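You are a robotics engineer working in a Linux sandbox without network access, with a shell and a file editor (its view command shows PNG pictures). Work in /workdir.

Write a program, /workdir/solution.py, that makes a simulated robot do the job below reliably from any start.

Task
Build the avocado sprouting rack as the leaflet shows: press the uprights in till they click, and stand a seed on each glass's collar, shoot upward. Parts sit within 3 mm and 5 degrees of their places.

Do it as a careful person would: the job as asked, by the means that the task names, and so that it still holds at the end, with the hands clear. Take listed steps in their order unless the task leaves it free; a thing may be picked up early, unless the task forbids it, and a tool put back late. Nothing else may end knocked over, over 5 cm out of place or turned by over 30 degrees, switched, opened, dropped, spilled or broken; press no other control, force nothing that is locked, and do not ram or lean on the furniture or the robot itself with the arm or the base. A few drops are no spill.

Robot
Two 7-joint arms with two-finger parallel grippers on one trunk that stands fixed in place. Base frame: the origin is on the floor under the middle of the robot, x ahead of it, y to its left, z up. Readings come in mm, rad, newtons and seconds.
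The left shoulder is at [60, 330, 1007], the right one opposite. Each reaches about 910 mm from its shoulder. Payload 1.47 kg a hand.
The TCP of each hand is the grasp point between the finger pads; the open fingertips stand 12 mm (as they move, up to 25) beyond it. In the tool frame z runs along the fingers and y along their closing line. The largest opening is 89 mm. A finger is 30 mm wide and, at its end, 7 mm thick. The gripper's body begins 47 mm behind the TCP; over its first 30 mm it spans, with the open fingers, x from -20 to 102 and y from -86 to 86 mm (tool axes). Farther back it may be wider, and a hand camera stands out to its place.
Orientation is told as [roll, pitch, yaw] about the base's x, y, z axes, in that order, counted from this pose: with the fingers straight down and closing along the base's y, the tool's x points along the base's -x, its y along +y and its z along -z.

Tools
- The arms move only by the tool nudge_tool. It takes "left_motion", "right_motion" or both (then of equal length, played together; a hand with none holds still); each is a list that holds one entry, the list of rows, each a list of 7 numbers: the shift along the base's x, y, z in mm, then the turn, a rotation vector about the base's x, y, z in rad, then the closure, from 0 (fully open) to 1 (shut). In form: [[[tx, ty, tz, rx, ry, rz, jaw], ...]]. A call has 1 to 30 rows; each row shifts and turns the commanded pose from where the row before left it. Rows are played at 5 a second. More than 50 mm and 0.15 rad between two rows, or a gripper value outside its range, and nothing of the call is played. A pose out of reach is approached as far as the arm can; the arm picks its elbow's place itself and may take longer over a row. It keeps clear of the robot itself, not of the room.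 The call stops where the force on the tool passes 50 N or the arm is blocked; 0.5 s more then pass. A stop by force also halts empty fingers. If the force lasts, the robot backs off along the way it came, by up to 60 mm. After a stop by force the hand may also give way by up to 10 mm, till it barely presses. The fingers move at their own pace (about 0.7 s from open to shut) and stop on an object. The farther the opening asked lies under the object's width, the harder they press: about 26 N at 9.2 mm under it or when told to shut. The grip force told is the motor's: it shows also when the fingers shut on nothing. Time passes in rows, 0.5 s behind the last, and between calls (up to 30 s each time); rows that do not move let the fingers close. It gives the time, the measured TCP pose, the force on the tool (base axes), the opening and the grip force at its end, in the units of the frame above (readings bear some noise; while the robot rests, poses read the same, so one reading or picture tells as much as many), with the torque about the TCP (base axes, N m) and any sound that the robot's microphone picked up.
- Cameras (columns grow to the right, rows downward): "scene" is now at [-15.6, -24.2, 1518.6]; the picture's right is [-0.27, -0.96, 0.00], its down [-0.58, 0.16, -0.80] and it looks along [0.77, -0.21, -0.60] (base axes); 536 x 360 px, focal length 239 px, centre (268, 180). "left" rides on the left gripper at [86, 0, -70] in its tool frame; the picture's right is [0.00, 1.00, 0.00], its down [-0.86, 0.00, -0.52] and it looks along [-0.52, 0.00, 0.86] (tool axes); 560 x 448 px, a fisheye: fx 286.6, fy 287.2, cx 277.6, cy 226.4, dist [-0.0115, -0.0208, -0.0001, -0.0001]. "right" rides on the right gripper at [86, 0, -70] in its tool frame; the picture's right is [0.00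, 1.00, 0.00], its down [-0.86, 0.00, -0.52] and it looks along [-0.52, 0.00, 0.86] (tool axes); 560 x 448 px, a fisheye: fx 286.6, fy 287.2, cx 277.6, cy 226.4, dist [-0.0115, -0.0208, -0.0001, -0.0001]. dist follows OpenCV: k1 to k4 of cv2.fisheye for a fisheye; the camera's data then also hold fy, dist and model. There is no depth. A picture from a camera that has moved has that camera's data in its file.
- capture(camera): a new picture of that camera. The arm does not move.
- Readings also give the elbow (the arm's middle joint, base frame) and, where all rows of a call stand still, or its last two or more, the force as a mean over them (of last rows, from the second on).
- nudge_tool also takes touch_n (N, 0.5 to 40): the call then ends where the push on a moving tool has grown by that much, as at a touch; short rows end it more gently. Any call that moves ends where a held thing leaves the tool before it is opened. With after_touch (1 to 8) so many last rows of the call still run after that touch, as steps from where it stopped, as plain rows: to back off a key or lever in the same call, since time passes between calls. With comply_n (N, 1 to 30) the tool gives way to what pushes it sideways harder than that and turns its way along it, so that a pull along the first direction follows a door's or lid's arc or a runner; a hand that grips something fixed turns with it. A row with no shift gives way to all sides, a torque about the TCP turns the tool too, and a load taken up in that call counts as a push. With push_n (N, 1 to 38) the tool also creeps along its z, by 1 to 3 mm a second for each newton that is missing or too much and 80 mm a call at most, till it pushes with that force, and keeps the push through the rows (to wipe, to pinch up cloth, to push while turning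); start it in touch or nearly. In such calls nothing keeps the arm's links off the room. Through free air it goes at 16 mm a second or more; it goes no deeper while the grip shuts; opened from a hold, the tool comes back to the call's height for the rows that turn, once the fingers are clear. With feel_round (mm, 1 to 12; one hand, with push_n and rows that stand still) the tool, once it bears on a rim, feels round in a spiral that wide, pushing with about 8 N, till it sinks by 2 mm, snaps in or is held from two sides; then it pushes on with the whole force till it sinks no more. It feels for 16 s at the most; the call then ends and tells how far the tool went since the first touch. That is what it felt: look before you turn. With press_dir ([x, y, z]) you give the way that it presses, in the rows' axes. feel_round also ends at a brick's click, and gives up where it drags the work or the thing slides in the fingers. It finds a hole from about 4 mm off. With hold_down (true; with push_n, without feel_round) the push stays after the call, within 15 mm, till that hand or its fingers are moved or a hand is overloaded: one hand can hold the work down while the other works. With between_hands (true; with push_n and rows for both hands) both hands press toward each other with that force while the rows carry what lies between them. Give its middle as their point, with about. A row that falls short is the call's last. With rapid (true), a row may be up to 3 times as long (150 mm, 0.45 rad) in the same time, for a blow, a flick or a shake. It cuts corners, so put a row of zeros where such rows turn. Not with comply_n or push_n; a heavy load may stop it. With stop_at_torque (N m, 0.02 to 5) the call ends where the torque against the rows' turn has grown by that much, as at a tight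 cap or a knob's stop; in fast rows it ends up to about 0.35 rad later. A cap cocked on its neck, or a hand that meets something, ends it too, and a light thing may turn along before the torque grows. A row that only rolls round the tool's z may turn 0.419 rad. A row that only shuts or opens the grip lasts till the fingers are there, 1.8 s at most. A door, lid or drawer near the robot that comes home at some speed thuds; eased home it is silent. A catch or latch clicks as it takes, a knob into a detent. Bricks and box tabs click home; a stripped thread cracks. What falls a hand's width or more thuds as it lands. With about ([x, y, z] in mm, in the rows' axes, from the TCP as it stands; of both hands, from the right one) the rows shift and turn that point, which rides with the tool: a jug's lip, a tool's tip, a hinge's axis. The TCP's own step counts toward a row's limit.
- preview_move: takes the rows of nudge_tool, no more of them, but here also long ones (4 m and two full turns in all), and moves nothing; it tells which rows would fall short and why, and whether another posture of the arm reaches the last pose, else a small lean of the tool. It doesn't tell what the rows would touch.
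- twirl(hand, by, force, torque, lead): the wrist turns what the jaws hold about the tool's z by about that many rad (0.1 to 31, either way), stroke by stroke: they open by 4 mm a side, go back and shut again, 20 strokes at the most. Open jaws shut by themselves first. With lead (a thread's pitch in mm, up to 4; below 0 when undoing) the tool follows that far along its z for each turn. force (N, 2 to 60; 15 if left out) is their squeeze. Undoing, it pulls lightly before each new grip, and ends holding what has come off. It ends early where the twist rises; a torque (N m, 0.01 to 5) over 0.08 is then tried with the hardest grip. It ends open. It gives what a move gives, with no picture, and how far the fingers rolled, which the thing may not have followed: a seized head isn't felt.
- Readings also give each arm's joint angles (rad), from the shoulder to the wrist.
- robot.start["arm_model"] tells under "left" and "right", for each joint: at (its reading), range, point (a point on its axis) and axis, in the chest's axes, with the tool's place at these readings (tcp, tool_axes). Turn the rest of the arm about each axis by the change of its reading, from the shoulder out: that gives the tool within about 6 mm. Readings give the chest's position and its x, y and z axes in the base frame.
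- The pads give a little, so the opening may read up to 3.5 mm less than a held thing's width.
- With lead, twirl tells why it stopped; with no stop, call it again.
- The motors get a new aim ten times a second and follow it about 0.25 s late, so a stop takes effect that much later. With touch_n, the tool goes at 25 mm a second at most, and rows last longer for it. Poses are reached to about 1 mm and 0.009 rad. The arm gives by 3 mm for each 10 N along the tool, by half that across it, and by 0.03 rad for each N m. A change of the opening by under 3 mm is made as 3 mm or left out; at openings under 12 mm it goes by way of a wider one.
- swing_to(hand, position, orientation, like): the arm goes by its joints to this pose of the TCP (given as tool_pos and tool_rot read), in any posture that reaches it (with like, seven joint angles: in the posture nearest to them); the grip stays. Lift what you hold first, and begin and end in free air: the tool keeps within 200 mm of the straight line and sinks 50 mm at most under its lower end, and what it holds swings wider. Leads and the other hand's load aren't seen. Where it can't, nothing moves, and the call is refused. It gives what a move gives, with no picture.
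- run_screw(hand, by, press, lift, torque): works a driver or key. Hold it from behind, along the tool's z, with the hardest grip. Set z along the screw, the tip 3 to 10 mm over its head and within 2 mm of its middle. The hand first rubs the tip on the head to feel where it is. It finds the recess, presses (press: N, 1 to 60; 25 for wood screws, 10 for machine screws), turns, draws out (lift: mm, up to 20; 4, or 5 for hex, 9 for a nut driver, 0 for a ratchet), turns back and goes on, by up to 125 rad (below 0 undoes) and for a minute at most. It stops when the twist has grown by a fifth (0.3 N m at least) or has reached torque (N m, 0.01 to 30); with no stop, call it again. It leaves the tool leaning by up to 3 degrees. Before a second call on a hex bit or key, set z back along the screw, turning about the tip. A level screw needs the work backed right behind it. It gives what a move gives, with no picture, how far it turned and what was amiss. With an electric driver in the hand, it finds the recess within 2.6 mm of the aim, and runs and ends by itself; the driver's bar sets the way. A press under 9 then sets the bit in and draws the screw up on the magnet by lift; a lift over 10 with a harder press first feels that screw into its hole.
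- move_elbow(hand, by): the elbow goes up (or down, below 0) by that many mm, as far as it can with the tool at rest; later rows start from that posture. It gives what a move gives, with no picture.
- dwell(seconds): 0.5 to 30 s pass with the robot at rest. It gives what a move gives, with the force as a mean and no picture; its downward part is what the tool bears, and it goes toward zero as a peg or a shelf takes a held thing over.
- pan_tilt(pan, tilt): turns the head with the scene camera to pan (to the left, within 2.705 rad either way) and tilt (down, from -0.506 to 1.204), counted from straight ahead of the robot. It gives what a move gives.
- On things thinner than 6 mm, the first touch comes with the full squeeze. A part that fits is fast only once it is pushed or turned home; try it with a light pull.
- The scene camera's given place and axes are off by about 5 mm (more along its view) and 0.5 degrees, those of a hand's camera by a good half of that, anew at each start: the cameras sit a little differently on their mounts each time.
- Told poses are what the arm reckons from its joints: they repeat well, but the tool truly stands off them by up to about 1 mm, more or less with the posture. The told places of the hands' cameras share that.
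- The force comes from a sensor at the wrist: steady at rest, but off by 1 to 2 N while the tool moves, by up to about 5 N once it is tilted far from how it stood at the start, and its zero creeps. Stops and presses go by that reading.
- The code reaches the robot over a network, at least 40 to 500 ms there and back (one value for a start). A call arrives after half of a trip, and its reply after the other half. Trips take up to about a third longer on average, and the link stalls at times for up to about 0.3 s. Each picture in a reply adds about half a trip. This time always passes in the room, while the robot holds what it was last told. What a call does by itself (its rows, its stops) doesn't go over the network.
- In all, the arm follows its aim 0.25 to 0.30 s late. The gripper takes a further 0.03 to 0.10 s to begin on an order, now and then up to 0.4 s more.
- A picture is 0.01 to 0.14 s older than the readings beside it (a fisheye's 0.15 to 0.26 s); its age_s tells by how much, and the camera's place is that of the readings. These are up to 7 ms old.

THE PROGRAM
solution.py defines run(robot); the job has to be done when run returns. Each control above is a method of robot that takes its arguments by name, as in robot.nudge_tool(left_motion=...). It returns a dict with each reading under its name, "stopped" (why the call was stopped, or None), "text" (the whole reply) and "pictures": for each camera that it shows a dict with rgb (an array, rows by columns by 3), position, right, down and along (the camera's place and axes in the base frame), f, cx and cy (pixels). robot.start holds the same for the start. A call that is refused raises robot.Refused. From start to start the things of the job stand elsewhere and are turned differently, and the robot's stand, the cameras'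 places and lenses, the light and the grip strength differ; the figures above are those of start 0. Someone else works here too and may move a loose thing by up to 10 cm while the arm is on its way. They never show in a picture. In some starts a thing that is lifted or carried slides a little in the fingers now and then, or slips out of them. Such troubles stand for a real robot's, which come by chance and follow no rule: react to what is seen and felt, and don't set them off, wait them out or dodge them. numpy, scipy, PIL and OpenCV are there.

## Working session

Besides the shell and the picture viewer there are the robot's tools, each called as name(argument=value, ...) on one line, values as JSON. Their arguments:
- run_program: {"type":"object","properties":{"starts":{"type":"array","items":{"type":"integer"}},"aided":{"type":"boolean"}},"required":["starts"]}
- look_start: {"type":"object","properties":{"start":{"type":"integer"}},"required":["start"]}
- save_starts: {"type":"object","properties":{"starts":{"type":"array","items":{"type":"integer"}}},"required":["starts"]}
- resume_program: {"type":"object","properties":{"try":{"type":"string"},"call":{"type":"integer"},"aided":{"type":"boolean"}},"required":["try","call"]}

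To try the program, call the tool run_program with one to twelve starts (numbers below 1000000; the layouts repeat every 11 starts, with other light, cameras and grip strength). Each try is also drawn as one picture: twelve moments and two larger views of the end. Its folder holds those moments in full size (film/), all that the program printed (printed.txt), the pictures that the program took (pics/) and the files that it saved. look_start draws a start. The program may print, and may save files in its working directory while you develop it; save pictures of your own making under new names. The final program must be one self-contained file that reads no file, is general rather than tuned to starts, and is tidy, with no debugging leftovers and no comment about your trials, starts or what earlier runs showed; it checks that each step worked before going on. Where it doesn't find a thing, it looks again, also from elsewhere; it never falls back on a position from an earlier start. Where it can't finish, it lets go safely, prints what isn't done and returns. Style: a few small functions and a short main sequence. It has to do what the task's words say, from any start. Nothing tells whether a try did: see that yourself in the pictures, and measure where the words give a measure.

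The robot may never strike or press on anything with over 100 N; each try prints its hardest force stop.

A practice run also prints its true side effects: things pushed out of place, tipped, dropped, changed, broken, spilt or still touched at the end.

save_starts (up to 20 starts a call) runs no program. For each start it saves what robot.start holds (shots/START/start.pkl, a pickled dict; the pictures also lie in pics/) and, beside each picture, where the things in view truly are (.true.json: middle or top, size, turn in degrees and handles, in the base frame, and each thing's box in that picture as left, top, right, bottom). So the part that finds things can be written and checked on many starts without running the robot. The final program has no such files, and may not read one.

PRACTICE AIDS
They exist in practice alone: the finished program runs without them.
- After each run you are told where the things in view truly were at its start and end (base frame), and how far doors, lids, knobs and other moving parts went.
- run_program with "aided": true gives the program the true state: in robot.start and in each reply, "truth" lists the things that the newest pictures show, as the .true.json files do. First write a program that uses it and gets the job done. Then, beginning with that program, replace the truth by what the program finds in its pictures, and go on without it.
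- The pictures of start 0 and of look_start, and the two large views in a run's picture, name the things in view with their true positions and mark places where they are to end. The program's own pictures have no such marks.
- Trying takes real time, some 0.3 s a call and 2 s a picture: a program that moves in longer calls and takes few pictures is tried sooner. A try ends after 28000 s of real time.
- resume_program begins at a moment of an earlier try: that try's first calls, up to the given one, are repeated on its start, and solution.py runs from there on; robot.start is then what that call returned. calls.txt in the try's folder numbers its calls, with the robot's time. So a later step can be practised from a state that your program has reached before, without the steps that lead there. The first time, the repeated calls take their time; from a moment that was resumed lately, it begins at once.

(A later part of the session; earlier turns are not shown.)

run_program(starts=[106,107,108,109,110,111])

```text
start 106: the program ran to its end; ended at 491 s after 256 calls; force stops 0; side effects: none; picture: runs/040_start106/film.png
truly, at the start (base frame, mm): rack base middle [698.0, -38.0, 764.0], turned -88.0 degrees; sprouting glass middle [686.0, 202.0, 806.0], turned -88.0 degrees; sprouting glass middle [684.0, 282.0, 806.0], turned -88.0 degrees; sprouting glass middle [766.0, 204.0, 806.0], turned -88.0 degrees; sprouting glass middle [764.0, 284.0, 806.0], turned -88.0 degrees; rack rail middle [588.0, -41.0, 760.0], turned -88.0 degrees; seed collar middle [594.0, -276.0, 763.0], turned -88.0 degrees; sprouted seed middle [750.0, -272.0, 785.0], turned -88.0 degrees; seed collar middle [596.0, -361.0, 763.0], turned -88.0 degrees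; sprouted seed middle [752.0, -342.0, 785.0], turned -38.0 degrees; seed collar middle [676.0, -274.0, 763.0], turned -88.0 degrees; sprouted seed middle [818.0, -270.0, 785.0], turned 12.0 degrees; seed collar middle [678.0, -359.0, 763.0], turned -88.0 degrees; sprouted seed middle [820.0, -340.0, 785.0], turned 62.0 degrees; rack upright middle [587.0, 271.0, 800.0], turned -88.0 degrees; rack upright middle [589.0, 207.0, 800.0], turned -88.0 degrees
truly, at the end (base frame, mm): rack base middle [697.0, -38.0, 764.0], turned -88.0 degrees; sprouting glass middle [694.0, 67.0, 813.0], turned -126.0 degrees; sprouting glass middle [699.0, -73.0, 813.0], turned -127.0 degrees; sprouting glass middle [696.0, -3.0, 813.0], turned -107.0 degrees; sprouting glass middle [699.0, -143.0, 813.0], turned -126.0 degrees; rack rail middle [697.0, -38.0, 830.0], turned -88.0 degrees; seed collar middle [699.0, -73.0, 867.0], turned -46.0 degrees; sprouted seed middle [698.0, -72.0, 894.0], turned -55.0 degrees; seed collar middle [696.0, -2.0, 867.0], turned -36.0 degrees; sprouted seed middle [695.0, -2.0, 894.0], turned -26.0 degrees; seed collar middle [699.0, -143.0, 867.0], turned -76.0 degrees; sprouted seed middle [699.0, -142.0, 895.0], turned 13.0 degrees; seed collar middle [694.0, 67.0, 867.0], turned -56.0 degrees; sprouted seed middle [694.0, 69.0, 894.0], turned 64.0 degrees; rack upright middle [693.0, 112.0, 803.0], turned -88.0 degrees; rack upright middle [702.0, -188.0, 803.0], turned -88.0 degrees
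The rack is built.

start 107: the program ran to its end; ended at 814 s after 364 calls; force stops 0; side effects: none; picture: runs/040_start107/film.png
truly, at the start (base frame, mm): rack base middle [699.0, -30.0, 764.0], turned -90.0 degrees; sprouting glass middle [692.0, 210.0, 806.0], turned -90.0 degrees; sprouting glass middle [691.0, 290.0, 806.0], turned -90.0 degrees; sprouting glass middle [772.0, 211.0, 806.0], turned -90.0 degrees; sprouting glass middle [771.0, 291.0, 806.0], turned -90.0 degrees; rack rail middle [589.0, -30.0, 760.0], turned -90.0 degrees; seed collar middle [590.0, -265.0, 763.0], turned -90.0 degrees; sprouted seed middle [746.0, -264.0, 785.0], turned -90.0 degrees; seed collar middle [591.0, -350.0, 763.0], turned -90.0 degrees; sprouted seed middle [747.0, -334.0, 785.0], turned -40.0 degrees; seed collar middle [672.0, -265.0, 763.0], turned -90.0 degrees; sprouted seed middle [814.0, -264.0, 785.0], turned 10.0 degrees; seed collar middle [673.0, -350.0, 763.0], turned -90.0 degrees; sprouted seed middle [815.0, -334.0, 785.0], turned 60.0 degrees; rack upright middle [594.0, 282.0, 800.0], turned -90.0 degrees; rack upright middle [595.0, 218.0, 800.0], turned -90.0 degrees
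truly, at the end (base frame, mm): rack base middle [698.0, -30.0, 764.0], turned -90.0 degrees; sprouting glass middle [698.0, 76.0, 813.0], turned -129.0 degrees; sprouting glass middle [700.0, -64.0, 813.0], turned -119.0 degrees; sprouting glass middle [699.0, 6.0, 813.0], turned -109.0 degrees; sprouting glass middle [700.0, -134.0, 813.0], turned -129.0 degrees; rack rail middle [699.0, -30.0, 830.0], turned -90.0 degrees; seed collar middle [701.0, -64.0, 867.0], turned -50.0 degrees; sprouted seed middle [700.0, -62.0, 894.0], turned 178.0 degrees; seed collar middle [699.0, 6.0, 867.0], turned -40.0 degrees; sprouted seed middle [700.0, 6.0, 894.0], turned -29.0 degrees; seed collar middle [701.0, -134.0, 867.0], turned -79.0 degrees; sprouted seed middle [701.0, -134.0, 894.0], turned 1.0 degrees; seed collar middle [698.0, 77.0, 867.0], turned -60.0 degrees; sprouted seed middle [699.0, 78.0, 894.0], turned 80.0 degrees; rack upright middle [697.0, 120.0, 803.0], turned -90.0 degrees; rack upright middle [699.0, -180.0, 803.0], turned -90.0 degrees
Trying again: the left arm was stopped in row 4 (left hand): the held thing left the tool; the commanded pose is now the measured one.
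Trying again: the right arm was stopped in row 4 (right hand): the held thing left the tool; the commanded pose is now the measured one.
The rack is built.

start 108: the program ran to its end; ended at 833 s after 380 calls; force stops 0; side effects: none; picture: runs/040_start108/film.png
truly, at the start (base frame, mm): rack base middle [710.0, -78.0, 764.0], turned -88.0 degrees; sprouting glass middle [695.0, 161.0, 806.0], turned -88.0 degrees; sprouting glass middle [692.0, 241.0, 806.0], turned -88.0 degrees; sprouting glass middle [775.0, 165.0, 806.0], turned -88.0 degrees; sprouting glass middle [772.0, 244.0, 806.0], turned -88.0 degrees; rack rail middle [600.0, -83.0, 760.0], turned -88.0 degrees; seed collar middle [610.0, -318.0, 763.0], turned -88.0 degrees; sprouted seed middle [766.0, -311.0, 785.0], turned -88.0 degrees; seed collar middle [614.0, -403.0, 763.0], turned -88.0 degrees; sprouted seed middle [769.0, -381.0, 785.0], turned -38.0 degrees; seed collar middle [692.0, -314.0, 763.0], turned -88.0 degrees; sprouted seed middle [834.0, -308.0, 785.0], turned 12.0 degrees; seed collar middle [696.0, -399.0, 763.0], turned -88.0 degrees; sprouted seed middle [837.0, -378.0, 785.0], turned 62.0 degrees; rack upright middle [596.0, 229.0, 800.0], turned -88.0 degrees; rack upright middle [598.0, 165.0, 800.0], turned -88.0 degrees
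truly, at the end (base frame, mm): rack base middle [709.0, -78.0, 764.0], turned -88.0 degrees; sprouting glass middle [708.0, -43.0, 813.0], turned -115.0 degrees; sprouting glass middle [704.0, 27.0, 813.0], turned 164.0 degrees; sprouting glass middle [710.0, -114.0, 813.0], turned -115.0 degrees; sprouting glass middle [713.0, -183.0, 813.0], turned -115.0 degrees; rack rail middle [708.0, -78.0, 830.0], turned -88.0 degrees; seed collar middle [704.0, 27.0, 867.0], turned -51.0 degrees; sprouted seed middle [706.0, -43.0, 894.0], turned -42.0 degrees; seed collar middle [707.0, -43.0, 867.0], turned -25.0 degrees; sprouted seed middle [703.0, 28.0, 894.0], turned 65.0 degrees; seed collar middle [713.0, -184.0, 867.0], turned -84.0 degrees; sprouted seed middle [710.0, -113.0, 894.0], turned 15.0 degrees; seed collar middle [710.0, -113.0, 867.0], turned -35.0 degrees; sprouted seed middle [714.0, -183.0, 894.0], turned 65.0 degrees; rack upright middle [703.0, 71.0, 803.0], turned -88.0 degrees; rack upright middle [715.0, -228.0, 803.0], turned -87.0 degrees
Trying again: the left arm was stopped in row 5 (left hand): the held thing left the tool; the commanded pose is now the measured one.
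Trying again: the right arm was stopped in row 4 (right hand): the held thing left the tool; the commanded pose is now the measured one.
The rack is built.

start 109: the program ran to its end; ended at 518 s after 259 calls; force stops 0; side effects: none; picture: runs/040_start109/film.png
truly, at the start (base frame, mm): rack base middle [704.0, -57.0, 764.0], turned -87.0 degrees; sprouting glass middle [687.0, 183.0, 806.0], turned -87.0 degrees; sprouting glass middle [683.0, 262.0, 806.0], turned -87.0 degrees; sprouting glass middle [767.0, 186.0, 806.0], turned -87.0 degrees; sprouting glass middle [763.0, 266.0, 806.0], turned -87.0 degrees; rack rail middle [594.0, -62.0, 760.0], turned -87.0 degrees; seed collar middle [605.0, -297.0, 763.0], turned -87.0 degrees; sprouted seed middle [761.0, -289.0, 785.0], turned -87.0 degrees; seed collar middle [609.0, -382.0, 763.0], turned -87.0 degrees; sprouted seed middle [764.0, -359.0, 785.0], turned -37.0 degrees; seed collar middle [687.0, -293.0, 763.0], turned -87.0 degrees; sprouted seed middle [829.0, -286.0, 785.0], turned 13.0 degrees; seed collar middle [691.0, -378.0, 763.0], turned -87.0 degrees; sprouted seed middle [832.0, -356.0, 785.0], turned 63.0 degrees; rack upright middle [586.0, 250.0, 800.0], turned -87.0 degrees; rack upright middle [589.0, 186.0, 800.0], turned -87.0 degrees
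truly, at the end (base frame, mm): rack base middle [703.0, -57.0, 764.0], turned -87.0 degrees; sprouting glass middle [698.0, 49.0, 813.0], turned -125.0 degrees; sprouting glass middle [708.0, -161.0, 813.0], turned -114.0 degrees; sprouting glass middle [701.0, -21.0, 813.0], turned -104.0 degrees; sprouting glass middle [705.0, -92.0, 813.0], turned -115.0 degrees; rack rail middle [703.0, -56.0, 830.0], turned -87.0 degrees; seed collar middle [698.0, 49.0, 867.0], turned -54.0 degrees; sprouted seed middle [702.0, -19.0, 894.0], turned -51.0 degrees; seed collar middle [705.0, -92.0, 867.0], turned -25.0 degrees; sprouted seed middle [699.0, 50.0, 894.0], turned -24.0 degrees; seed collar middle [708.0, -161.0, 867.0], turned -74.0 degrees; sprouted seed middle [709.0, -161.0, 894.0], turned 16.0 degrees; seed collar middle [701.0, -20.0, 867.0], turned -34.0 degrees; sprouted seed middle [706.0, -91.0, 894.0], turned 66.0 degrees; rack upright middle [695.0, 93.0, 803.0], turned -87.0 degrees; rack upright middle [710.0, -207.0, 803.0], turned -87.0 degrees
The rack is built.

start 110: the program ran to its end; ended at 651 s after 209 calls; force stops 0; side effects: none; picture: runs/040_start110/film.png
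truly, at the start (base frame, mm): rack base middle [702.0, -64.0, 764.0], turned -90.0 degrees; sprouting glass middle [695.0, 176.0, 806.0], turned -90.0 degrees; sprouting glass middle [695.0, 256.0, 806.0], turned -90.0 degrees; sprouting glass middle [775.0, 176.0, 806.0], turned -90.0 degrees; sprouting glass middle [775.0, 256.0, 806.0], turned -90.0 degrees; rack rail middle [592.0, -65.0, 760.0], turned -90.0 degrees; seed collar middle [594.0, -300.0, 763.0], turned -90.0 degrees; sprouted seed middle [750.0, -299.0, 785.0], turned -90.0 degrees; seed collar middle [594.0, -385.0, 763.0], turned -90.0 degrees; sprouted seed middle [750.0, -369.0, 785.0], turned -40.0 degrees; seed collar middle [676.0, -300.0, 763.0], turned -90.0 degrees; sprouted seed middle [818.0, -299.0, 785.0], turned 10.0 degrees; seed collar middle [676.0, -385.0, 763.0], turned -90.0 degrees; sprouted seed middle [818.0, -369.0, 785.0], turned 60.0 degrees; rack upright middle [598.0, 247.0, 800.0], turned -90.0 degrees; rack upright middle [598.0, 183.0, 800.0], turned -90.0 degrees
truly, at the end (base frame, mm): rack base middle [702.0, -64.0, 764.0], turned -90.0 degrees; sprouting glass middle [695.0, 176.0, 806.0], turned -90.0 degrees; sprouting glass middle [695.0, 256.0, 806.0], turned -90.0 degrees; sprouting glass middle [775.0, 176.0, 806.0], turned -90.0 degrees; sprouting glass middle [775.0, 256.0, 806.0], turned -90.0 degrees; rack rail middle [603.0, -27.0, 760.0], turned -90.0 degrees; seed collar middle [594.0, -300.0, 763.0], turned -90.0 degrees; sprouted seed middle [750.0, -299.0, 785.0], turned -90.0 degrees; seed collar middle [594.0, -385.0, 763.0], turned -90.0 degrees; sprouted seed middle [750.0, -369.0, 785.0], turned -40.0 degrees; seed collar middle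 [676.0, -300.0, 763.0], turned -90.0 degrees; sprouted seed middle [818.0, -299.0, 785.0], turned 10.0 degrees; seed collar middle [676.0, -385.0, 763.0], turned -90.0 degrees; sprouted seed middle [818.0, -369.0, 785.0], turned 60.0 degrees; rack upright middle [701.0, 86.0, 803.0], turned -90.0 degrees; rack upright middle [703.0, -214.0, 803.0], turned -90.0 degrees
Trying again: the rail is not where it was seen.
Trying again: the fingers met something on their way down to the rail.
Trying again: the fingers met something on their way down to the rail.
Trying again: the fingers met something on their way down to the rail.
Trying again: the rail is not where it was seen.
Trying again: the fingers met something on their way down to the rail.
Trying again: the rail is not where it was seen.
Trying again: the rail is not where it was seen.
Trying again: the rail is not where it was seen.
Not done: 1 x rail, 4 x glass, 4 x collar, 4 x seed (one rail could not be put in place).

start 111: the program ran to its end; ended at 490 s after 259 calls; force stops 0; side effects: none; picture: runs/040_start111/film.png
truly, at the start (base frame, mm): rack base middle [705.0, -77.0, 764.0], turned -87.0 degrees; sprouting glass middle [687.0, 163.0, 806.0], turned -87.0 degrees; sprouting glass middle [683.0, 242.0, 806.0], turned -87.0 degrees; sprouting glass middle [767.0, 167.0, 806.0], turned -87.0 degrees; sprouting glass middle [763.0, 247.0, 806.0], turned -87.0 degrees; rack rail middle [595.0, -83.0, 760.0], turned -87.0 degrees; seed collar middle [608.0, -317.0, 763.0], turned -87.0 degrees; sprouted seed middle [763.0, -309.0, 785.0], turned -87.0 degrees; seed collar middle [612.0, -402.0, 763.0], turned -87.0 degrees; sprouted seed middle [767.0, -379.0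, 785.0], turned -37.0 degrees; seed collar middle [690.0, -313.0, 763.0], turned -87.0 degrees; sprouted seed middle [831.0, -305.0, 785.0], turned 13.0 degrees; seed collar middle [694.0, -398.0, 763.0], turned -87.0 degrees; sprouted seed middle [835.0, -375.0, 785.0], turned 63.0 degrees; rack upright middle [586.0, 229.0, 800.0], turned -87.0 degrees; rack upright middle [590.0, 165.0, 800.0], turned -87.0 degrees
truly, at the end (base frame, mm): rack base middle [705.0, -77.0, 764.0], turned -87.0 degrees; sprouting glass middle [700.0, 29.0, 813.0], turned -124.0 degrees; sprouting glass middle [711.0, -181.0, 813.0], turned -114.0 degrees; sprouting glass middle [704.0, -41.0, 813.0], turned -116.0 degrees; sprouting glass middle [708.0, -111.0, 813.0], turned -113.0 degrees; rack rail middle [706.0, -76.0, 830.0], turned -87.0 degrees; seed collar middle [700.0, 30.0, 867.0], turned -53.0 degrees; sprouted seed middle [704.0, -41.0, 894.0], turned -102.0 degrees; seed collar middle [703.0, -42.0, 867.0], turned -24.0 degrees; sprouted seed middle [700.0, 31.0, 894.0], turned -34.0 degrees; seed collar middle [710.0, -181.0, 867.0], turned -73.0 degrees; sprouted seed middle [708.0, -111.0, 894.0], turned 17.0 degrees; seed collar middle [708.0, -112.0, 867.0], turned -33.0 degrees; sprouted seed middle [711.0, -180.0, 894.0], turned 66.0 degrees; rack upright middle [697.0, 73.0, 803.0], turned -87.0 degrees; rack upright middle [713.0, -226.0, 803.0], turned -87.0 degrees
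The rack is built.
```

View /workdir/runs/040_start110/film.png

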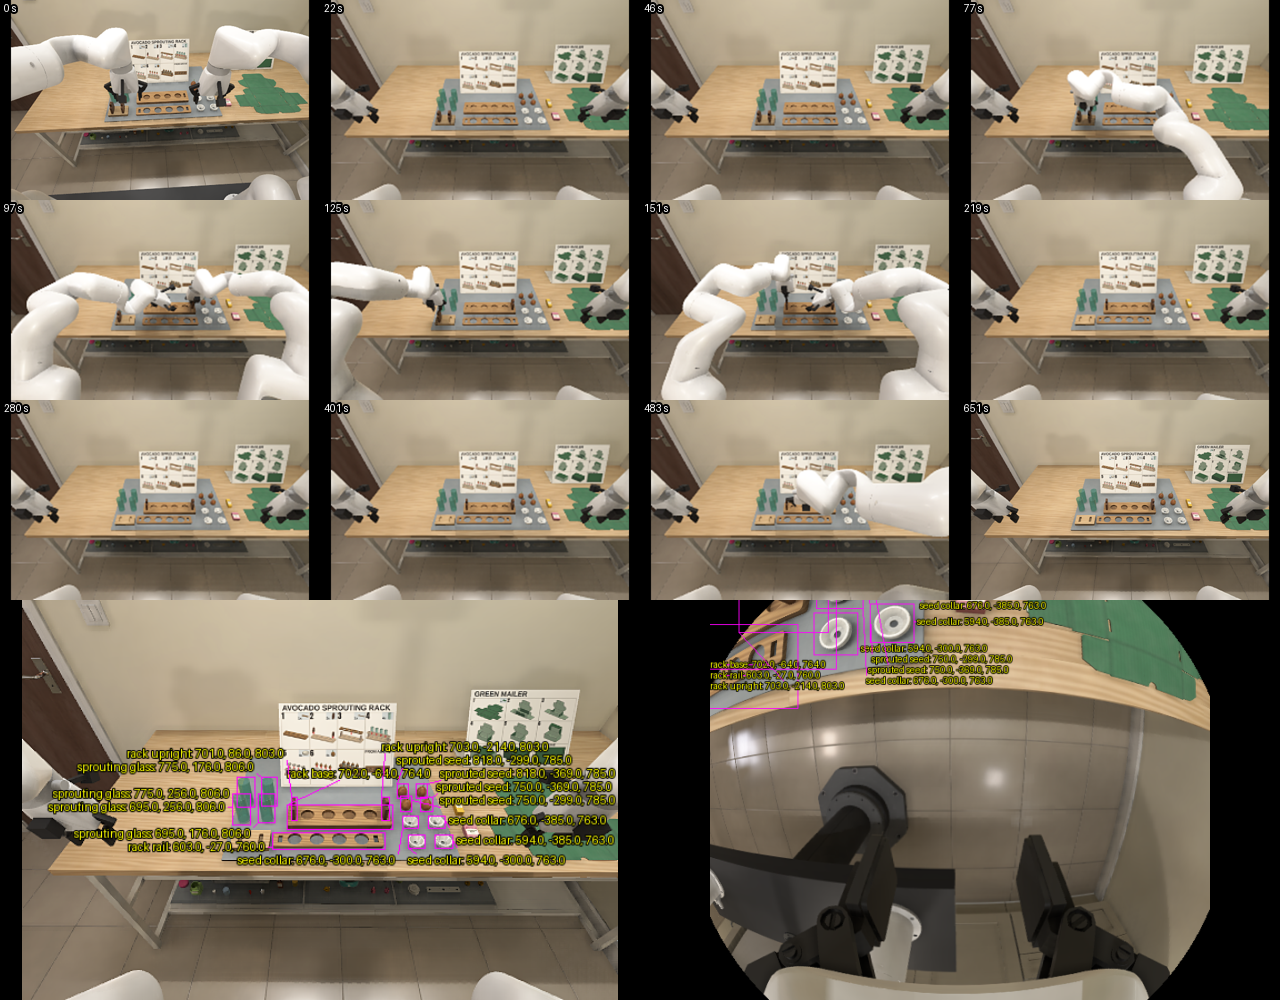

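```bash
cd /workdir; cat solution.py | sed -n 1,560p
```

```text
"""Builds the avocado sprouting rack: two uprights, the rail, then four glasses, collars and seeds.

Every part is found and measured by fitting its outline to the pictures. Poses are 4 x 4 matrices
in mm; a part's frame has its origin at its foot, z up and y along the line that the fingers close on.
"""
from collections import namedtuple
from contextlib import suppress
from dataclasses import dataclass, replace
from itertools import product

import cv2
import numpy as np
from scipy.spatial.distance import cdist
from scipy.spatial.transform import Rotation


class Trouble(Exception):
    """A step did not go as planned, but may be tried again."""


class Unfinished(Exception):
    """The job cannot be finished."""


# ---------------------------------------------------------------- geometry

def frame(position=(0, 0, 0), turn=(0, 0, 0)):
    pose = np.eye(4)
    pose[:3, :3] = Rotation.from_rotvec(turn, degrees=True).as_matrix()
    pose[:3, 3] = position
    return pose


def level(position=(0, 0, 0), yaw=0.0):
    return frame(position, (0, 0, yaw))


def up(height):
    return frame((0, 0, height))


def hand(lean):
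    """A hand that points down, leaning forward by `lean` degrees, with its camera in front."""
    return frame(turn=(0, -lean, 0)) @ FLIP


def carry(pose, points):
    return np.asarray(points, float) @ pose[:3, :3].T + pose[:3, 3]


def yaw_of(pose):
    return np.degrees(np.arctan2(pose[1, 0], pose[0, 0]))


def tilt_of(pose):
    return np.degrees(np.arccos(np.clip(pose[2, 2], -1, 1)))


def levelled(pose):
    return level(pose[:3, 3], yaw_of(pose))


def apart(a, b):
    """Horizontal distance of two poses."""
    return np.linalg.norm(a[:2, 3] - b[:2, 3])


def unit(v):
    return v / np.linalg.norm(v, axis=-1, keepdims=True)


def grid(xs, ys, zs):
    return np.array([(x, y, z) for x in xs for y in ys for z in zs], float)


def ring(radius, z, x=0.0):
    angle = np.linspace(0, 2 * np.pi, 40, endpoint=False)
    return np.c_[x + radius * np.cos(angle), radius * np.sin(angle), np.full(40, z)]


inv = np.linalg.inv
FLIP = frame(turn=(180, 0, 0))


# ---------------------------------------------------------------- the parts

# A convex shape, and the mix of red, green and blue that rises from its inside to its outside (ANY: any change).
Outline = namedtuple('Outline', 'points rise solid', defaults=[False])
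ANY, RED, CYAN, GREY = np.array([(0, 0, 0), (1, 0, 0), (0, 1, 1), (1 / 3, 1 / 3, 1 / 3)])
UNGREEN, UNBROWN, UNLEAFY = np.array([(2.5, -2.5, 0), (-0.85, 0, 1), (0.5, -1.5, 1)])
UNWALNUT, UNPURPLE, UNRUSTY = np.array([(-0.2, 0.5, 0.4), (-1.6, 3.4, -1.6), (-1.6, 2.6, -0.8)])
HOLES, SLOTS = (-105, -35, 35, 105), (-150, 150)


@dataclass(eq=False)
class Part:
    name: str
    outlines: list          # what shows of it on the table
    bulk: np.ndarray        # points on its upper side, for keeping clear of it
    seats: tuple            # where it belongs, in the frame of the rack's base
    on: 'Part' = None       # the part that it is lined up with
    in_hand: list = None    # what shows of it in the fingers, if that differs
    in_rack: list = None    # what shows of it in its seat, if that differs
    fallen: list = None     # what shows of it however it lies, if that differs
    tilts: tuple = ()       # the tilts about its x and y at which it may come to rest when it falls
    entry: float = 0        # how far it sinks from meeting the rack to its seat
    short: float = 4        # how far above its seat a touch still counts as home
    width: float = 0        # between the finger pads
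    hold: float = 0         # height at which the pads hold it
    low: float = 0          # height of the lowest corner of the fingers
    lean: int = 10          # least lean of the hand
    stage: float = 70       # how far in front of its seat it is measured in the fingers
    rest: float = 0         # height of its foot over the table as it is laid out
    round: bool = True
    snug: bool = False      # whether it fits so closely that it may catch on the rim

    def __post_init__(self):
        self.in_hand = self.in_hand or self.outlines
        self.in_rack = self.in_rack or self.outlines
        self.fallen = self.fallen or self.outlines
        self.top, self.radius = self.bulk[:, 2].max(), np.hypot(*self.bulk[:, :2].T).max()

    def body(self, pose):
        return carry(pose, np.r_[self.bulk, self.bulk * (1, 1, 0)] * 1.05)

    def turns(self):
        """The turns about its own axis that leave it the same."""
        return [level(yaw=yaw) for yaw in range(0, 360, 10 if self.round else 180)]

    def lowest(self, pose):
        return carry(pose, np.vstack([(0, 0, 0), *(outline.points for outline in self.fallen)]))[:, 2].min()

    def laid(self, turn):
        """Its pose when it lies turned by `turn` on a level surface, with its middle over the origin."""
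        pose = turn @ up(-self.top / 2)
        return up(-self.lowest(pose)) @ pose

    def postures(self):
        """The ways in which it may have come to rest."""
        step = min(450 / max(self.radius, self.top / 2), 20)
        for tilt in ((0, 0), *self.tilts):
            for yaw in np.arange(0, 360 if any(tilt) else 1 if self.round else 180, step):
                yield self.laid(level(yaw=yaw) @ frame(turn=(*tilt, 0)))


def board(width, top, hole, slot_x, slot_y):
    """Outlines and bulk of a board with four round holes and two slots."""
    outlines = [Outline(grid((-172, 172), (-width / 2, width / 2), [top]), ANY)]
    outlines += [Outline(ring(hole / 2, top, x), RED) for x in HOLES]
    outlines += [Outline(grid((x - slot_x / 2, x + slot_x / 2), (-slot_y / 2, slot_y / 2), [top]), RED) for x in SLOTS]
    return outlines, grid(np.linspace(-172, 172, 44), np.linspace(-width / 2, width / 2, 9), [top])


def plate(rise):
    """Outlines of an upright: its foot tab, its body and its head tab."""
    blocks = (18, (0, 12)), (28, (12, 62)), (13, (62, 81))
    return [Outline(grid((-half, half), (-6, 6), heights), rise, True) for half, heights in blocks]


def turned(*profile):
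    """Points of a round body with the given (radius, height) profile."""
    return np.vstack([ring(radius, z) for radius, z in profile])


def seats(places, height, yaw=0):
    return tuple(level((x, 0, height), yaw) for x in places)


GLASS_RIM = Outline(ring(21, 104), UNGREEN)
SHOOT = Outline(turned((1.5, 43), (2.4, 55), (0.4, 62)), UNLEAFY)
EGG = Outline(turned((8, 1), (14, 7), (16.8, 13), (17.7, 19), (16.8, 26), (14, 34), (9, 41)), UNBROWN)

BASE = Part('base', *board(96, 20, 44, 12.5, 36.5), seats([0], 0), round=False)
UPRIGHT = Part('upright', plate(UNWALNUT),
               np.r_[grid((-28, -20, 20, 28), (-6, 6), [62]), grid((-13, -4, 4, 13), (-6, 6), [81])],
               seats(SLOTS, 8, 90), BASE, fallen=plate(UNPURPLE), tilts=((45, 0), (90, 0), (0, 90)),
               entry=12, short=8, width=12, hold=52, low=24, stage=-12, rest=6, round=False, snug=True)
RAIL = Part('rail', *board(58, 12, 45, 13.5, 28), seats([0], 70), BASE,
            entry=19, width=58, hold=6, low=1, lean=0, stage=105, round=False)
GLASS = Part('glass', [GLASS_RIM, Outline(turned((21, 0), (21, 104)), UNGREEN)], ring(21, 104), seats(HOLES, 7), RAIL,
             in_hand=[GLASS_RIM, Outline(ring(16.3, 4), -CYAN)], in_rack=[GLASS_RIM],
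             fallen=[Outline(turned((19.7, 0), (19.7, 104)), UNGREEN)], tilts=((50, 0), (90, 0)),
             entry=75, short=6, width=42, hold=94, low=79, lean=38, snug=True)
COLLAR = Part('collar', [Outline(ring(24.5, 19), -GREY), Outline(ring(6, 6), GREY)], ring(24.5, 19),
              seats(HOLES, 103), GLASS,
              in_hand=[Outline(ring(r, z), ANY) for r, z in ((24.5, 19), (21, 19), (12.3, 6), (6, 6))],
              fallen=[Outline(turned((24.5, 8), (24.5, 19)), -GREY), Outline(ring(21, 19), GREY)],
              tilts=((25, 0), (50, 0), (90, 0)), entry=8, short=5, width=49, hold=16.5, low=2)
SEED = Part('seed', [EGG], turned((18, 25), (10, 42), (6, 62))[::2], seats(HOLES, 109), COLLAR,
            in_rack=[EGG, SHOOT], fallen=[EGG._replace(rise=UNRUSTY), SHOOT], tilts=((50, 0), (100, 0)),
            entry=13, short=11, width=36, hold=19, low=12.5)
STEPS = (UPRIGHT, RAIL, GLASS, COLLAR, SEED)


def moved(outlines, pose):
    return [outline._replace(points=carry(pose, outline.points)) for outline in outlines]


# ---------------------------------------------------------------- seeing

def project(pic, points):
    rays = np.asarray(points, float) - pic['position']
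    x, y, z = rays @ pic['right'], rays @ pic['down'], rays @ pic['along']
    spread = 1 / z
    if 'dist' in pic:
        radius = np.hypot(x, y) + 1e-9
        angle = np.arctan2(radius, z)
        spread = angle * np.polyval([*pic['dist'][::-1], 1], angle ** 2) / radius
    return np.stack([pic['cx'] + pic['f'] * x * spread, pic['cy'] + pic.get('fy', pic['f']) * y * spread], -1)


def colours(pic, points):
    pixels = project(pic, points).astype(np.float32)
    return cv2.remap(pic['rgb'], pixels[..., 0], pixels[..., 1], cv2.INTER_LINEAR)


def shifted(pic, motion):
    """The same picture with its camera moved."""
    axes = {name: motion[:3, :3] @ pic[name] for name in ('right', 'down', 'along')}
    return {**pic, **axes, 'position': carry(motion, pic['position'])}


def silhouette(points, eye):
    """Corners of a convex shape as seen from `eye`, and the outward direction of each side."""
    rays = points - eye
    axis = unit(unit(rays).mean(0))
    across = unit(np.cross(axis, (0.6, 0.8, 0.01)))
    flat = rays @ np.c_[across, np.cross(axis, across)] / (rays @ axis)[:, None]
    corners = points[cv2.convexHull(flat.astype(np.float32), returnPoints=False)[:, 0]]
    outward = unit(np.cross(corners - eye, np.roll(corners, -1, 0) - eye))
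    return corners, outward * -np.sign(outward @ axis)[:, None]


def hidden(points, bodies, eye, margin):
    result = np.zeros(len(points), bool)
    for body in bodies:
        result |= ((points - eye) @ silhouette(body, eye)[1].T < margin).all(1)
    return result


def edge_points(outlines, pose, eye):
    """Points along the outlines, with their outward directions and colour mixes."""
    rows = []
    for outline in outlines:
        corners, outward = silhouette(carry(pose, outline.points), eye)
        sides = np.roll(corners, -1, 0) - corners
        lengths = np.linalg.norm(sides, axis=1)
        ends = np.cumsum(lengths)
        run = np.arange(1, ends[-1], 2.0)
        side = np.searchsorted(ends, run)
        points = corners[side] + sides[side] * (1 - (ends[side] - run) / lengths[side])[:, None]
        others = [carry(pose, o.points) for o in outlines if o.solid and o is not outline]
        shown = ~hidden(points, others, eye, 0.3)
        rows.append(np.c_[points, outward[side], np.tile(outline.rise, (len(run), 1))][shown])
    return np.hsplit(np.vstack(rows), 3)


def in_view(pic, points):
    u, v = project(pic, points).T
    inside = (np.hypot(u - pic['cx'], v - pic['cy']) < 275) & (v > 8) & (v < 0.87 * len(pic['rgb']))
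    return inside & ~hidden(points, pic['blockers'], pic['position'], 1.5)


def contrast(inner, outer, rise):
    change = np.where(rise.any(-1), ((outer - inner) * rise).sum(-1), np.linalg.norm(outer - inner, axis=-1) * 0.7)
    return change / (inner.mean(-1) + outer.mean(-1) + 40)


def edge_offsets(pic, points, outward, rise, reach):
    """For each point: how many pixels outward the best edge lies, its contrast, and a pixel's size in mm."""
    pixel = np.linalg.norm(points - pic['position'], axis=1, keepdims=True) / pic['f']
    steps = np.arange(-reach - 1.5, reach + 1.6, 0.5)
    sideways = np.cross(outward, unit(points - pic['position'])) * pixel
    lines = points[:, None] + (outward * pixel)[:, None] * steps[:, None]
    rgb = sum(colours(pic, lines + k * sideways[:, None]) for k in (-1.5, 0, 1.5)) / 3
    strength, steps = contrast(rgb[:, :-4], rgb[:, 4:], rise[:, None]), steps[2:-2]
    best = 1 + (strength * (1 - 0.5 * (steps / (reach + 1)) ** 2))[:, 1:-1].argmax(1)
    before, peak, after = (strength[np.arange(len(points)), best + k] for k in (-1, 0, 1))
    between = np.clip(0.25 * (after - before) / np.maximum(2 * peak - before - after, 1e-6), -0.5, 0.5)
    return steps[best] + between, peak, pixel


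def fit(pics, outlines, guess, slack, reaches=(10, 7, 5, 3, 2, 2)):
    """Draws `guess` onto the edges in the pictures; `slack` is its doubt along and about its own axes.

    Returns the pose and the share of the outline that lies on an edge.
    """
    stiffness = np.asarray(slack, float) ** -2
    axes, change = guess[:3, :3], np.zeros(6)
    for reach in reaches:
        pose, rows = guess @ frame(change[:3], change[3:]), []
        for pic in pics:
            points, outward, rise = edge_points(outlines, pose, pic['position'])
            shown = in_view(pic, points)
            if shown.sum() >= 12:
                points, outward = points[shown], outward[shown]
                offsets, peaks, pixel = edge_offsets(pic, points, outward, rise[shown], reach)
                lever = np.radians(np.cross(points - pose[:3, 3], outward))
                rows.append(np.c_[outward @ axes / pixel, lever @ axes / pixel, offsets, peaks])
        if not rows:
            return guess, 0.0
        rows = np.vstack(rows)
        effect, offsets, clear, step = rows[:, :6], rows[:, 6], np.clip(rows[:, 7] / 0.07, 0, 1), np.zeros(6)
        for scale in (reach, reach / 2, reach / 4):
            misses = offsets - effect @ step
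            weighted = effect.T * clear ** 2 / (1 + (misses / scale) ** 2) ** 2
            step = np.linalg.solve(weighted @ effect + np.diag(stiffness), weighted @ offsets - stiffness * change)
        change += step
    return guess @ frame(change[:3], change[3:]), np.mean(clear * (np.abs(misses) < 1))


def best_fit(pics, outlines, guesses, slack):
    return max((fit(pics, outlines, guess, slack) for guess in guesses), key=lambda found: found[1])


def best_in_cell(pic, outlines, pose, step):
    """Score and pose of the best match among the shifts of `pose` by up to 30 mm."""
    shifts = grid(*[np.arange(step / 2 - 30, 30, step)] * 2, [0])
    points, outward, rise = edge_points(outlines, pose, pic['position'])
    some = np.linspace(0, len(points) - 1, 70).astype(int)
    inner, outer = (colours(pic, shifts[:, None] + (points + k * step * outward)[some]) for k in (-0.7, 0.7))
    scores = np.clip(contrast(inner, outer, rise[some]), -0.05, 0.15).mean(1)
    return scores.max(), frame(shifts[scores.argmax()]) @ pose


def candidates(pic, part, outlines, postures, centre, span):
    """(score, pose) of rough matches of the given postures within `span` of the point `centre`."""
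    cells, step = np.arange(30 - span, span, 60), 6 if part.radius > 100 else 4
    scored = [best_in_cell(pic, outlines, frame(cell) @ posture, step)
              for cell in centre + grid(cells, cells, [0]) for posture in postures]
    return [s for s in scored if s[0] > 0.03]


def distinct(scored, spacing):
    """The poses of (score, pose) pairs, best first, without those that lie close to a better one."""
    kept = []
    for _, pose in sorted(scored, key=lambda s: -s[0]):
        if all(apart(pose, other) > spacing for other in kept):
            kept.append(pose)
    return kept


def in_sight(pics, outlines, pose):
    """A factor for the share of a fit, which falls below one where little of the outline shows."""
    shown = np.mean([in_view(pic, edge_points(outlines, pose, pic['position'])[0]).mean() for pic in pics])
    return min(1, shown / 0.6)


def filled(pics, part, pose):
    """The share of a fallen part's outline from which its own colour goes on to its middle."""
    marks, middle = [], carry(pose, (0, 0, part.top / 2))
    for pic in pics:
        points, outward, rise = edge_points(part.fallen, pose, pic['position'])

        def mean_colour(way, first, last):
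            return colours(pic, points[:, None] + way[:, None] * np.linspace(first, last, 5)[:, None]).mean(1)

        outer = mean_colour(outward, 2, 5)
        weakest = np.min([contrast(mean_colour(middle - points, k, k + 0.3), outer, rise) for k in (0.1, 0.45)], 0)
        marks += list(np.clip(weakest / 0.04, 0, 1)[in_view(pic, points) & (rise == rise[0]).all(1)])
    return np.mean(marks) if marks else 0.0


def search(pic, part, centre, span, yaws=(0,), height_doubt=0.03):
    """All poses near `centre` at which the part is clearly seen standing, the clearest first."""
    found, rough = [], candidates(pic, part, part.outlines, [level(yaw=yaw) for yaw in yaws], centre, span)
    for guess in distinct(rough, 12)[:12]:
        pose, share = fit([pic], part.outlines, guess, (8, 8, height_doubt, 0.2, 0.2, 0.01 if part.round else 5))
        found.append((share * in_sight([pic], part.outlines, pose), levelled(pose)))
    return distinct([f for f in found if f[0] > 0.6], part.radius)


def search_fallen(pics, part, centre, others, lost_at):
    """(score, pose) of the best matches of the part in any posture near `centre`, leaving out the poses `others`.

    Where its two ends look alike, the lower one, or the one nearer to the pose `lost_at`, counts as its foot.
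    """
    middle = up(part.top / 2)
    outlines, bodies = moved(part.fallen, inv(middle)), [part.body(pose) for pose in others]
    heights = (0, 16, max(part.seats[0][2, 3], 70))
    postures = [up(height) @ posture @ middle for height in heights for posture in part.postures()]
    rough = [c for pic in pics for c in candidates(pic, part, outlines, postures, centre, 150)
             if all(np.linalg.norm((c[1] - other @ middle)[:3, 3]) > 25 for other in others)]
    rough.sort(key=lambda c: -c[0])
    pics = [{**pic, 'blockers': pic['blockers'] + bodies} for pic in pics]
    slack = np.array([10, 10, 10, 15, 15, 0.01 if part.round else 15])
    for place in distinct(rough[:3000], 25)[:10]:
        pose, _ = best_fit(pics, outlines, [guess for _, guess in rough if apart(guess, place) < 20][:30], slack)
        either_way = [fit(pics, outlines, pose @ turn, slack / 5) for turn in (up(0), FLIP)]
        pose, share = max(((pose @ inv(middle), share) for pose, share in either_way),
                          key=lambda f: f[1] + 0.04 * f[0][2, 2] - 0.0007 * apart(f[0], lost_at))
        if part.lowest(pose) > centre[2] - 10:
            yield share * in_sight(pics, part.fallen, pose) * filled(pics, part, pose) ** 3, pose


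# ---------------------------------------------------------------- the arms

FULL_OPENING = 88.8
HOUSING = grid((-30, 40), (-62, 62), (-40, -120))
# Points on the underside of the hand's body, its wrist and its camera, in the tool frame.
UNDERSIDE = np.vstack([grid((-20, 8, 35), np.linspace(-55, 55, 9), [-47]),
                       grid([-55], (-30, 0, 30), (-85, -125, -165, -205)), grid((75, 105), (-15, 15), [-55])])


def tip(opening):
    """How far the fingertips stand beyond the TCP."""
    return np.sqrt(54.7 ** 2 - (opening / 2 - 9) ** 2) - 29.7


def fingers(opening):
    """The two fingers with their links, as convex bodies in the tool frame."""
    end, knuckle = tip(opening), (55 + 0.38 * opening, -33 - 0.27 * opening)
    one = np.r_[grid((-15, 0, 15), (opening / 2, opening / 2 + 7), (end, end - 20, end - 45)),
                grid((-15, 0, 15), [opening / 2 + 13], (end - 9, end - 22)),
                grid((-15, 0, 15), [opening / 2 + 19], [end - 40]),
                grid((-15, 0, 15), knuckle[:1], knuckle[1:])]
    return [one, one * (1, -1, 1)]


def room(points, obstacles):
    """How far the points stay, sideways, from all obstacle points that are as high as they are."""
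    near = obstacles[cdist(obstacles[:, :2], points[:1, :2])[:, 0] < 280]
    return cdist(points[:, :2], near[:, :2])[points[:, 2:] < near[:, 2] + 1].min(initial=np.inf)


def grip_on(part, lean, ahead=None):
    """Pose of the tool in the frame of the part that it holds, with the fingertips `ahead` of the held spot."""
    if ahead is None:
        ahead = (part.hold - part.low - 15 * np.sin(np.radians(lean))) / np.cos(np.radians(lean))
    return up(part.hold) @ hand(lean) @ up(ahead - tip(part.width))


class Arm:
    def __init__(self, robot, side):
        self.robot, self.side, self.sign = robot, side, 1 if side == 'left' else -1
        self.shoulder = np.array([60, 330 * self.sign, 1007.0])
        self.home = level((400, 470 * self.sign, 1020)) @ hand(10)
        self.part = None                # what it holds
        self.taken = self.grip = None   # the tool's pose in that part's frame: as it was taken, and as last measured
        self.closure, self.clicks = 0.0, 0
        self.note(robot.start)
        self.camera = carry(inv(self.tool), robot.start['pictures'][side]['position'])
        self.aim = self.tool[:3, 3].copy()

    def note(self, reply):
        turn = Rotation.from_euler('xyz', reply[self.side + '_tool_rot']).as_rotvec(degrees=True)
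        self.tool = frame(reply[self.side + '_tool_pos'], turn) @ frame(turn=(0, 180, 0))
        self.force = np.array(reply[self.side + '_ft_force'])
        self.opening = reply[self.side + '_gripper_width']
        self.clicks += any('heard' in line and ('snap' in line or 'click' in line)
                           for line in reply.get('text', '').splitlines())

    def reaches(self, tool, spare=20):
        wrist = carry(tool, (0, 0, -247)) - self.shoulder
        along = wrist @ tool[:3, 2]
        return np.hypot(along, np.sqrt(wrist @ wrist - along ** 2) - 76) < 648 - spare

    def within_reach(self, tool, spare=5):
        """The tool pose, drawn toward the shoulder as far as the arm needs."""
        while not self.reaches(tool, spare):
            tool = frame(unit(self.shoulder - tool[:3, 3]) * (2, 2, 0)) @ tool
        return tool

    def bearing(self, pose):
        return np.degrees(np.arctan2(*(pose[:3, 3] - self.shoulder)[1::-1]))

    def plain(self, tool):
        """The easiest orientation of the hand at the place of `tool`."""
        return level(tool[:3, 3], self.bearing(tool)) @ hand(10)

    def askew(self, tool):
        """How far the hand's heading is turned from the line that leads away from the shoulder."""
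        return abs((np.degrees(np.arctan2(tool[0, 1], -tool[1, 1])) - self.bearing(tool) + 180) % 360 - 180)

    def swing(self, tool):
        """Goes to a tool pose by its joints, in the posture nearest to the working one, or else in a straight line."""
        angles = Rotation.from_matrix((tool @ frame(turn=(0, 180, 0)))[:3, :3]).as_euler('xyz')
        try:
            reply = self.robot.swing_to(hand=self.side, position=tool[:3, 3].tolist(), orientation=angles.tolist(),
                                        like=[0, 0, 0, 1.9, 0, 1.3, 0])
        except self.robot.Refused:
            return self.move(tool)
        self.note(reply)
        self.aim = self.tool[:3, 3].copy()
        if reply['stopped']:
            raise Trouble(f'the {self.side} arm was {reply["stopped"]}')

    def play(self, steps, **options):
        """Plays rows of shift and turn; returns why they were stopped, if they were."""
        for first in range(0, len(steps), 30):
            rows = np.array(steps[first:first + 30], float)
            motion = [[[*row, self.closure] for row in rows.tolist()]]
            reply = self.robot.nudge_tool(**{self.side + '_motion': motion}, **options)
            self.note(reply)
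            if reply['stopped'] or 'out of reach' in reply['text']:
                sideways = np.abs(rows[:, :2]).sum() > 0
                self.aim = np.r_[self.tool[:2, 3] if sideways else self.aim[:2], self.tool[2, 3]]
                return reply['stopped']
            self.aim = self.aim + rows[:, :3].sum(0)
        return None

    def move(self, *tools, opening=None, pace=35):
        """Moves through free air by way of the given tool poses and comes to rest."""
        if opening is not None:
            self.closure = float(1 - opening / FULL_OPENING)
        steps, place, axes = [], self.aim, self.tool[:3, :3]
        for tool in tools:
            shift, turn = tool[:3, 3] - place, Rotation.from_matrix(tool[:3, :3] @ axes.T).as_rotvec()
            count = int(max(np.linalg.norm(shift) / pace, np.linalg.norm(turn) / 0.11)) + 1
            steps += [np.r_[shift, turn] / count] * count
            place, axes = tool[:3, 3], tool[:3, :3]
        stopped = self.play(steps + [np.zeros(6)] * 2)
        miss = self.tool[:3, 3] - place
        self.aim = place + miss * (0.25 if np.linalg.norm(miss) < 2 else 1)
        if stopped or np.linalg.norm(miss) > 5:
            raise Trouble(f'the {self.side} arm was {stopped or "kept from its aim"}')

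    def shift(self, shift, pace, **options):
        count = int(np.linalg.norm(shift) / pace) + 1
        return self.play([np.r_[shift, 0, 0, 0] / count] * count, **options)

    def lower(self, height, pace, force):
        """Goes straight down to the given height of the TCP; returns whether a touch ended it."""
        return bool(self.shift((0, 0, height - self.aim[2]), pace, touch_n=force))

    def set_fingers(self, opening):
        self.closure = float(1 - opening / FULL_OPENING)
        self.play([np.zeros(6)])

    def holds(self):
        return self.part is not None and -4 < self.opening - self.part.width < 2

    def check_held(self):
        if not self.holds():
            raise Trouble(f'the {self.part.name} is not in the fingers')

    def take(self, part, pose, grip):
        """Shuts the fingers on the part at `pose`; along their closing line they centre it and square it up."""
        self.set_fingers(0)
        error = inv(pose @ grip) @ self.tool
        turn = Rotation.from_matrix(error[:3, :3]).as_rotvec(degrees=True)
        self.part = part
        self.taken = self.grip = grip @ frame(error[:3, 3] * (1, 0, 1), turn * (0, 1, 0))
        self.check_held()

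    def let_go(self, part):
        """Opens the fingers and lifts them clear of the part."""
        self.set_fingers(max(self.opening, part.width + 10))
        self.part = None
        self.shift((0, 0, part.top - part.low + 20), 20)

    def finger_bodies(self):
        return [carry(self.tool, body) for body in fingers(self.opening)]

    def look(self):
        pic = picture(self.robot, self.side)
        return {**pic, 'position': carry(self.tool, self.camera), 'blockers': self.finger_bodies()}

    def calibrate(self, pic):
        """Learns the camera's true place from where its own open fingertips show; returns the corrected picture."""
```

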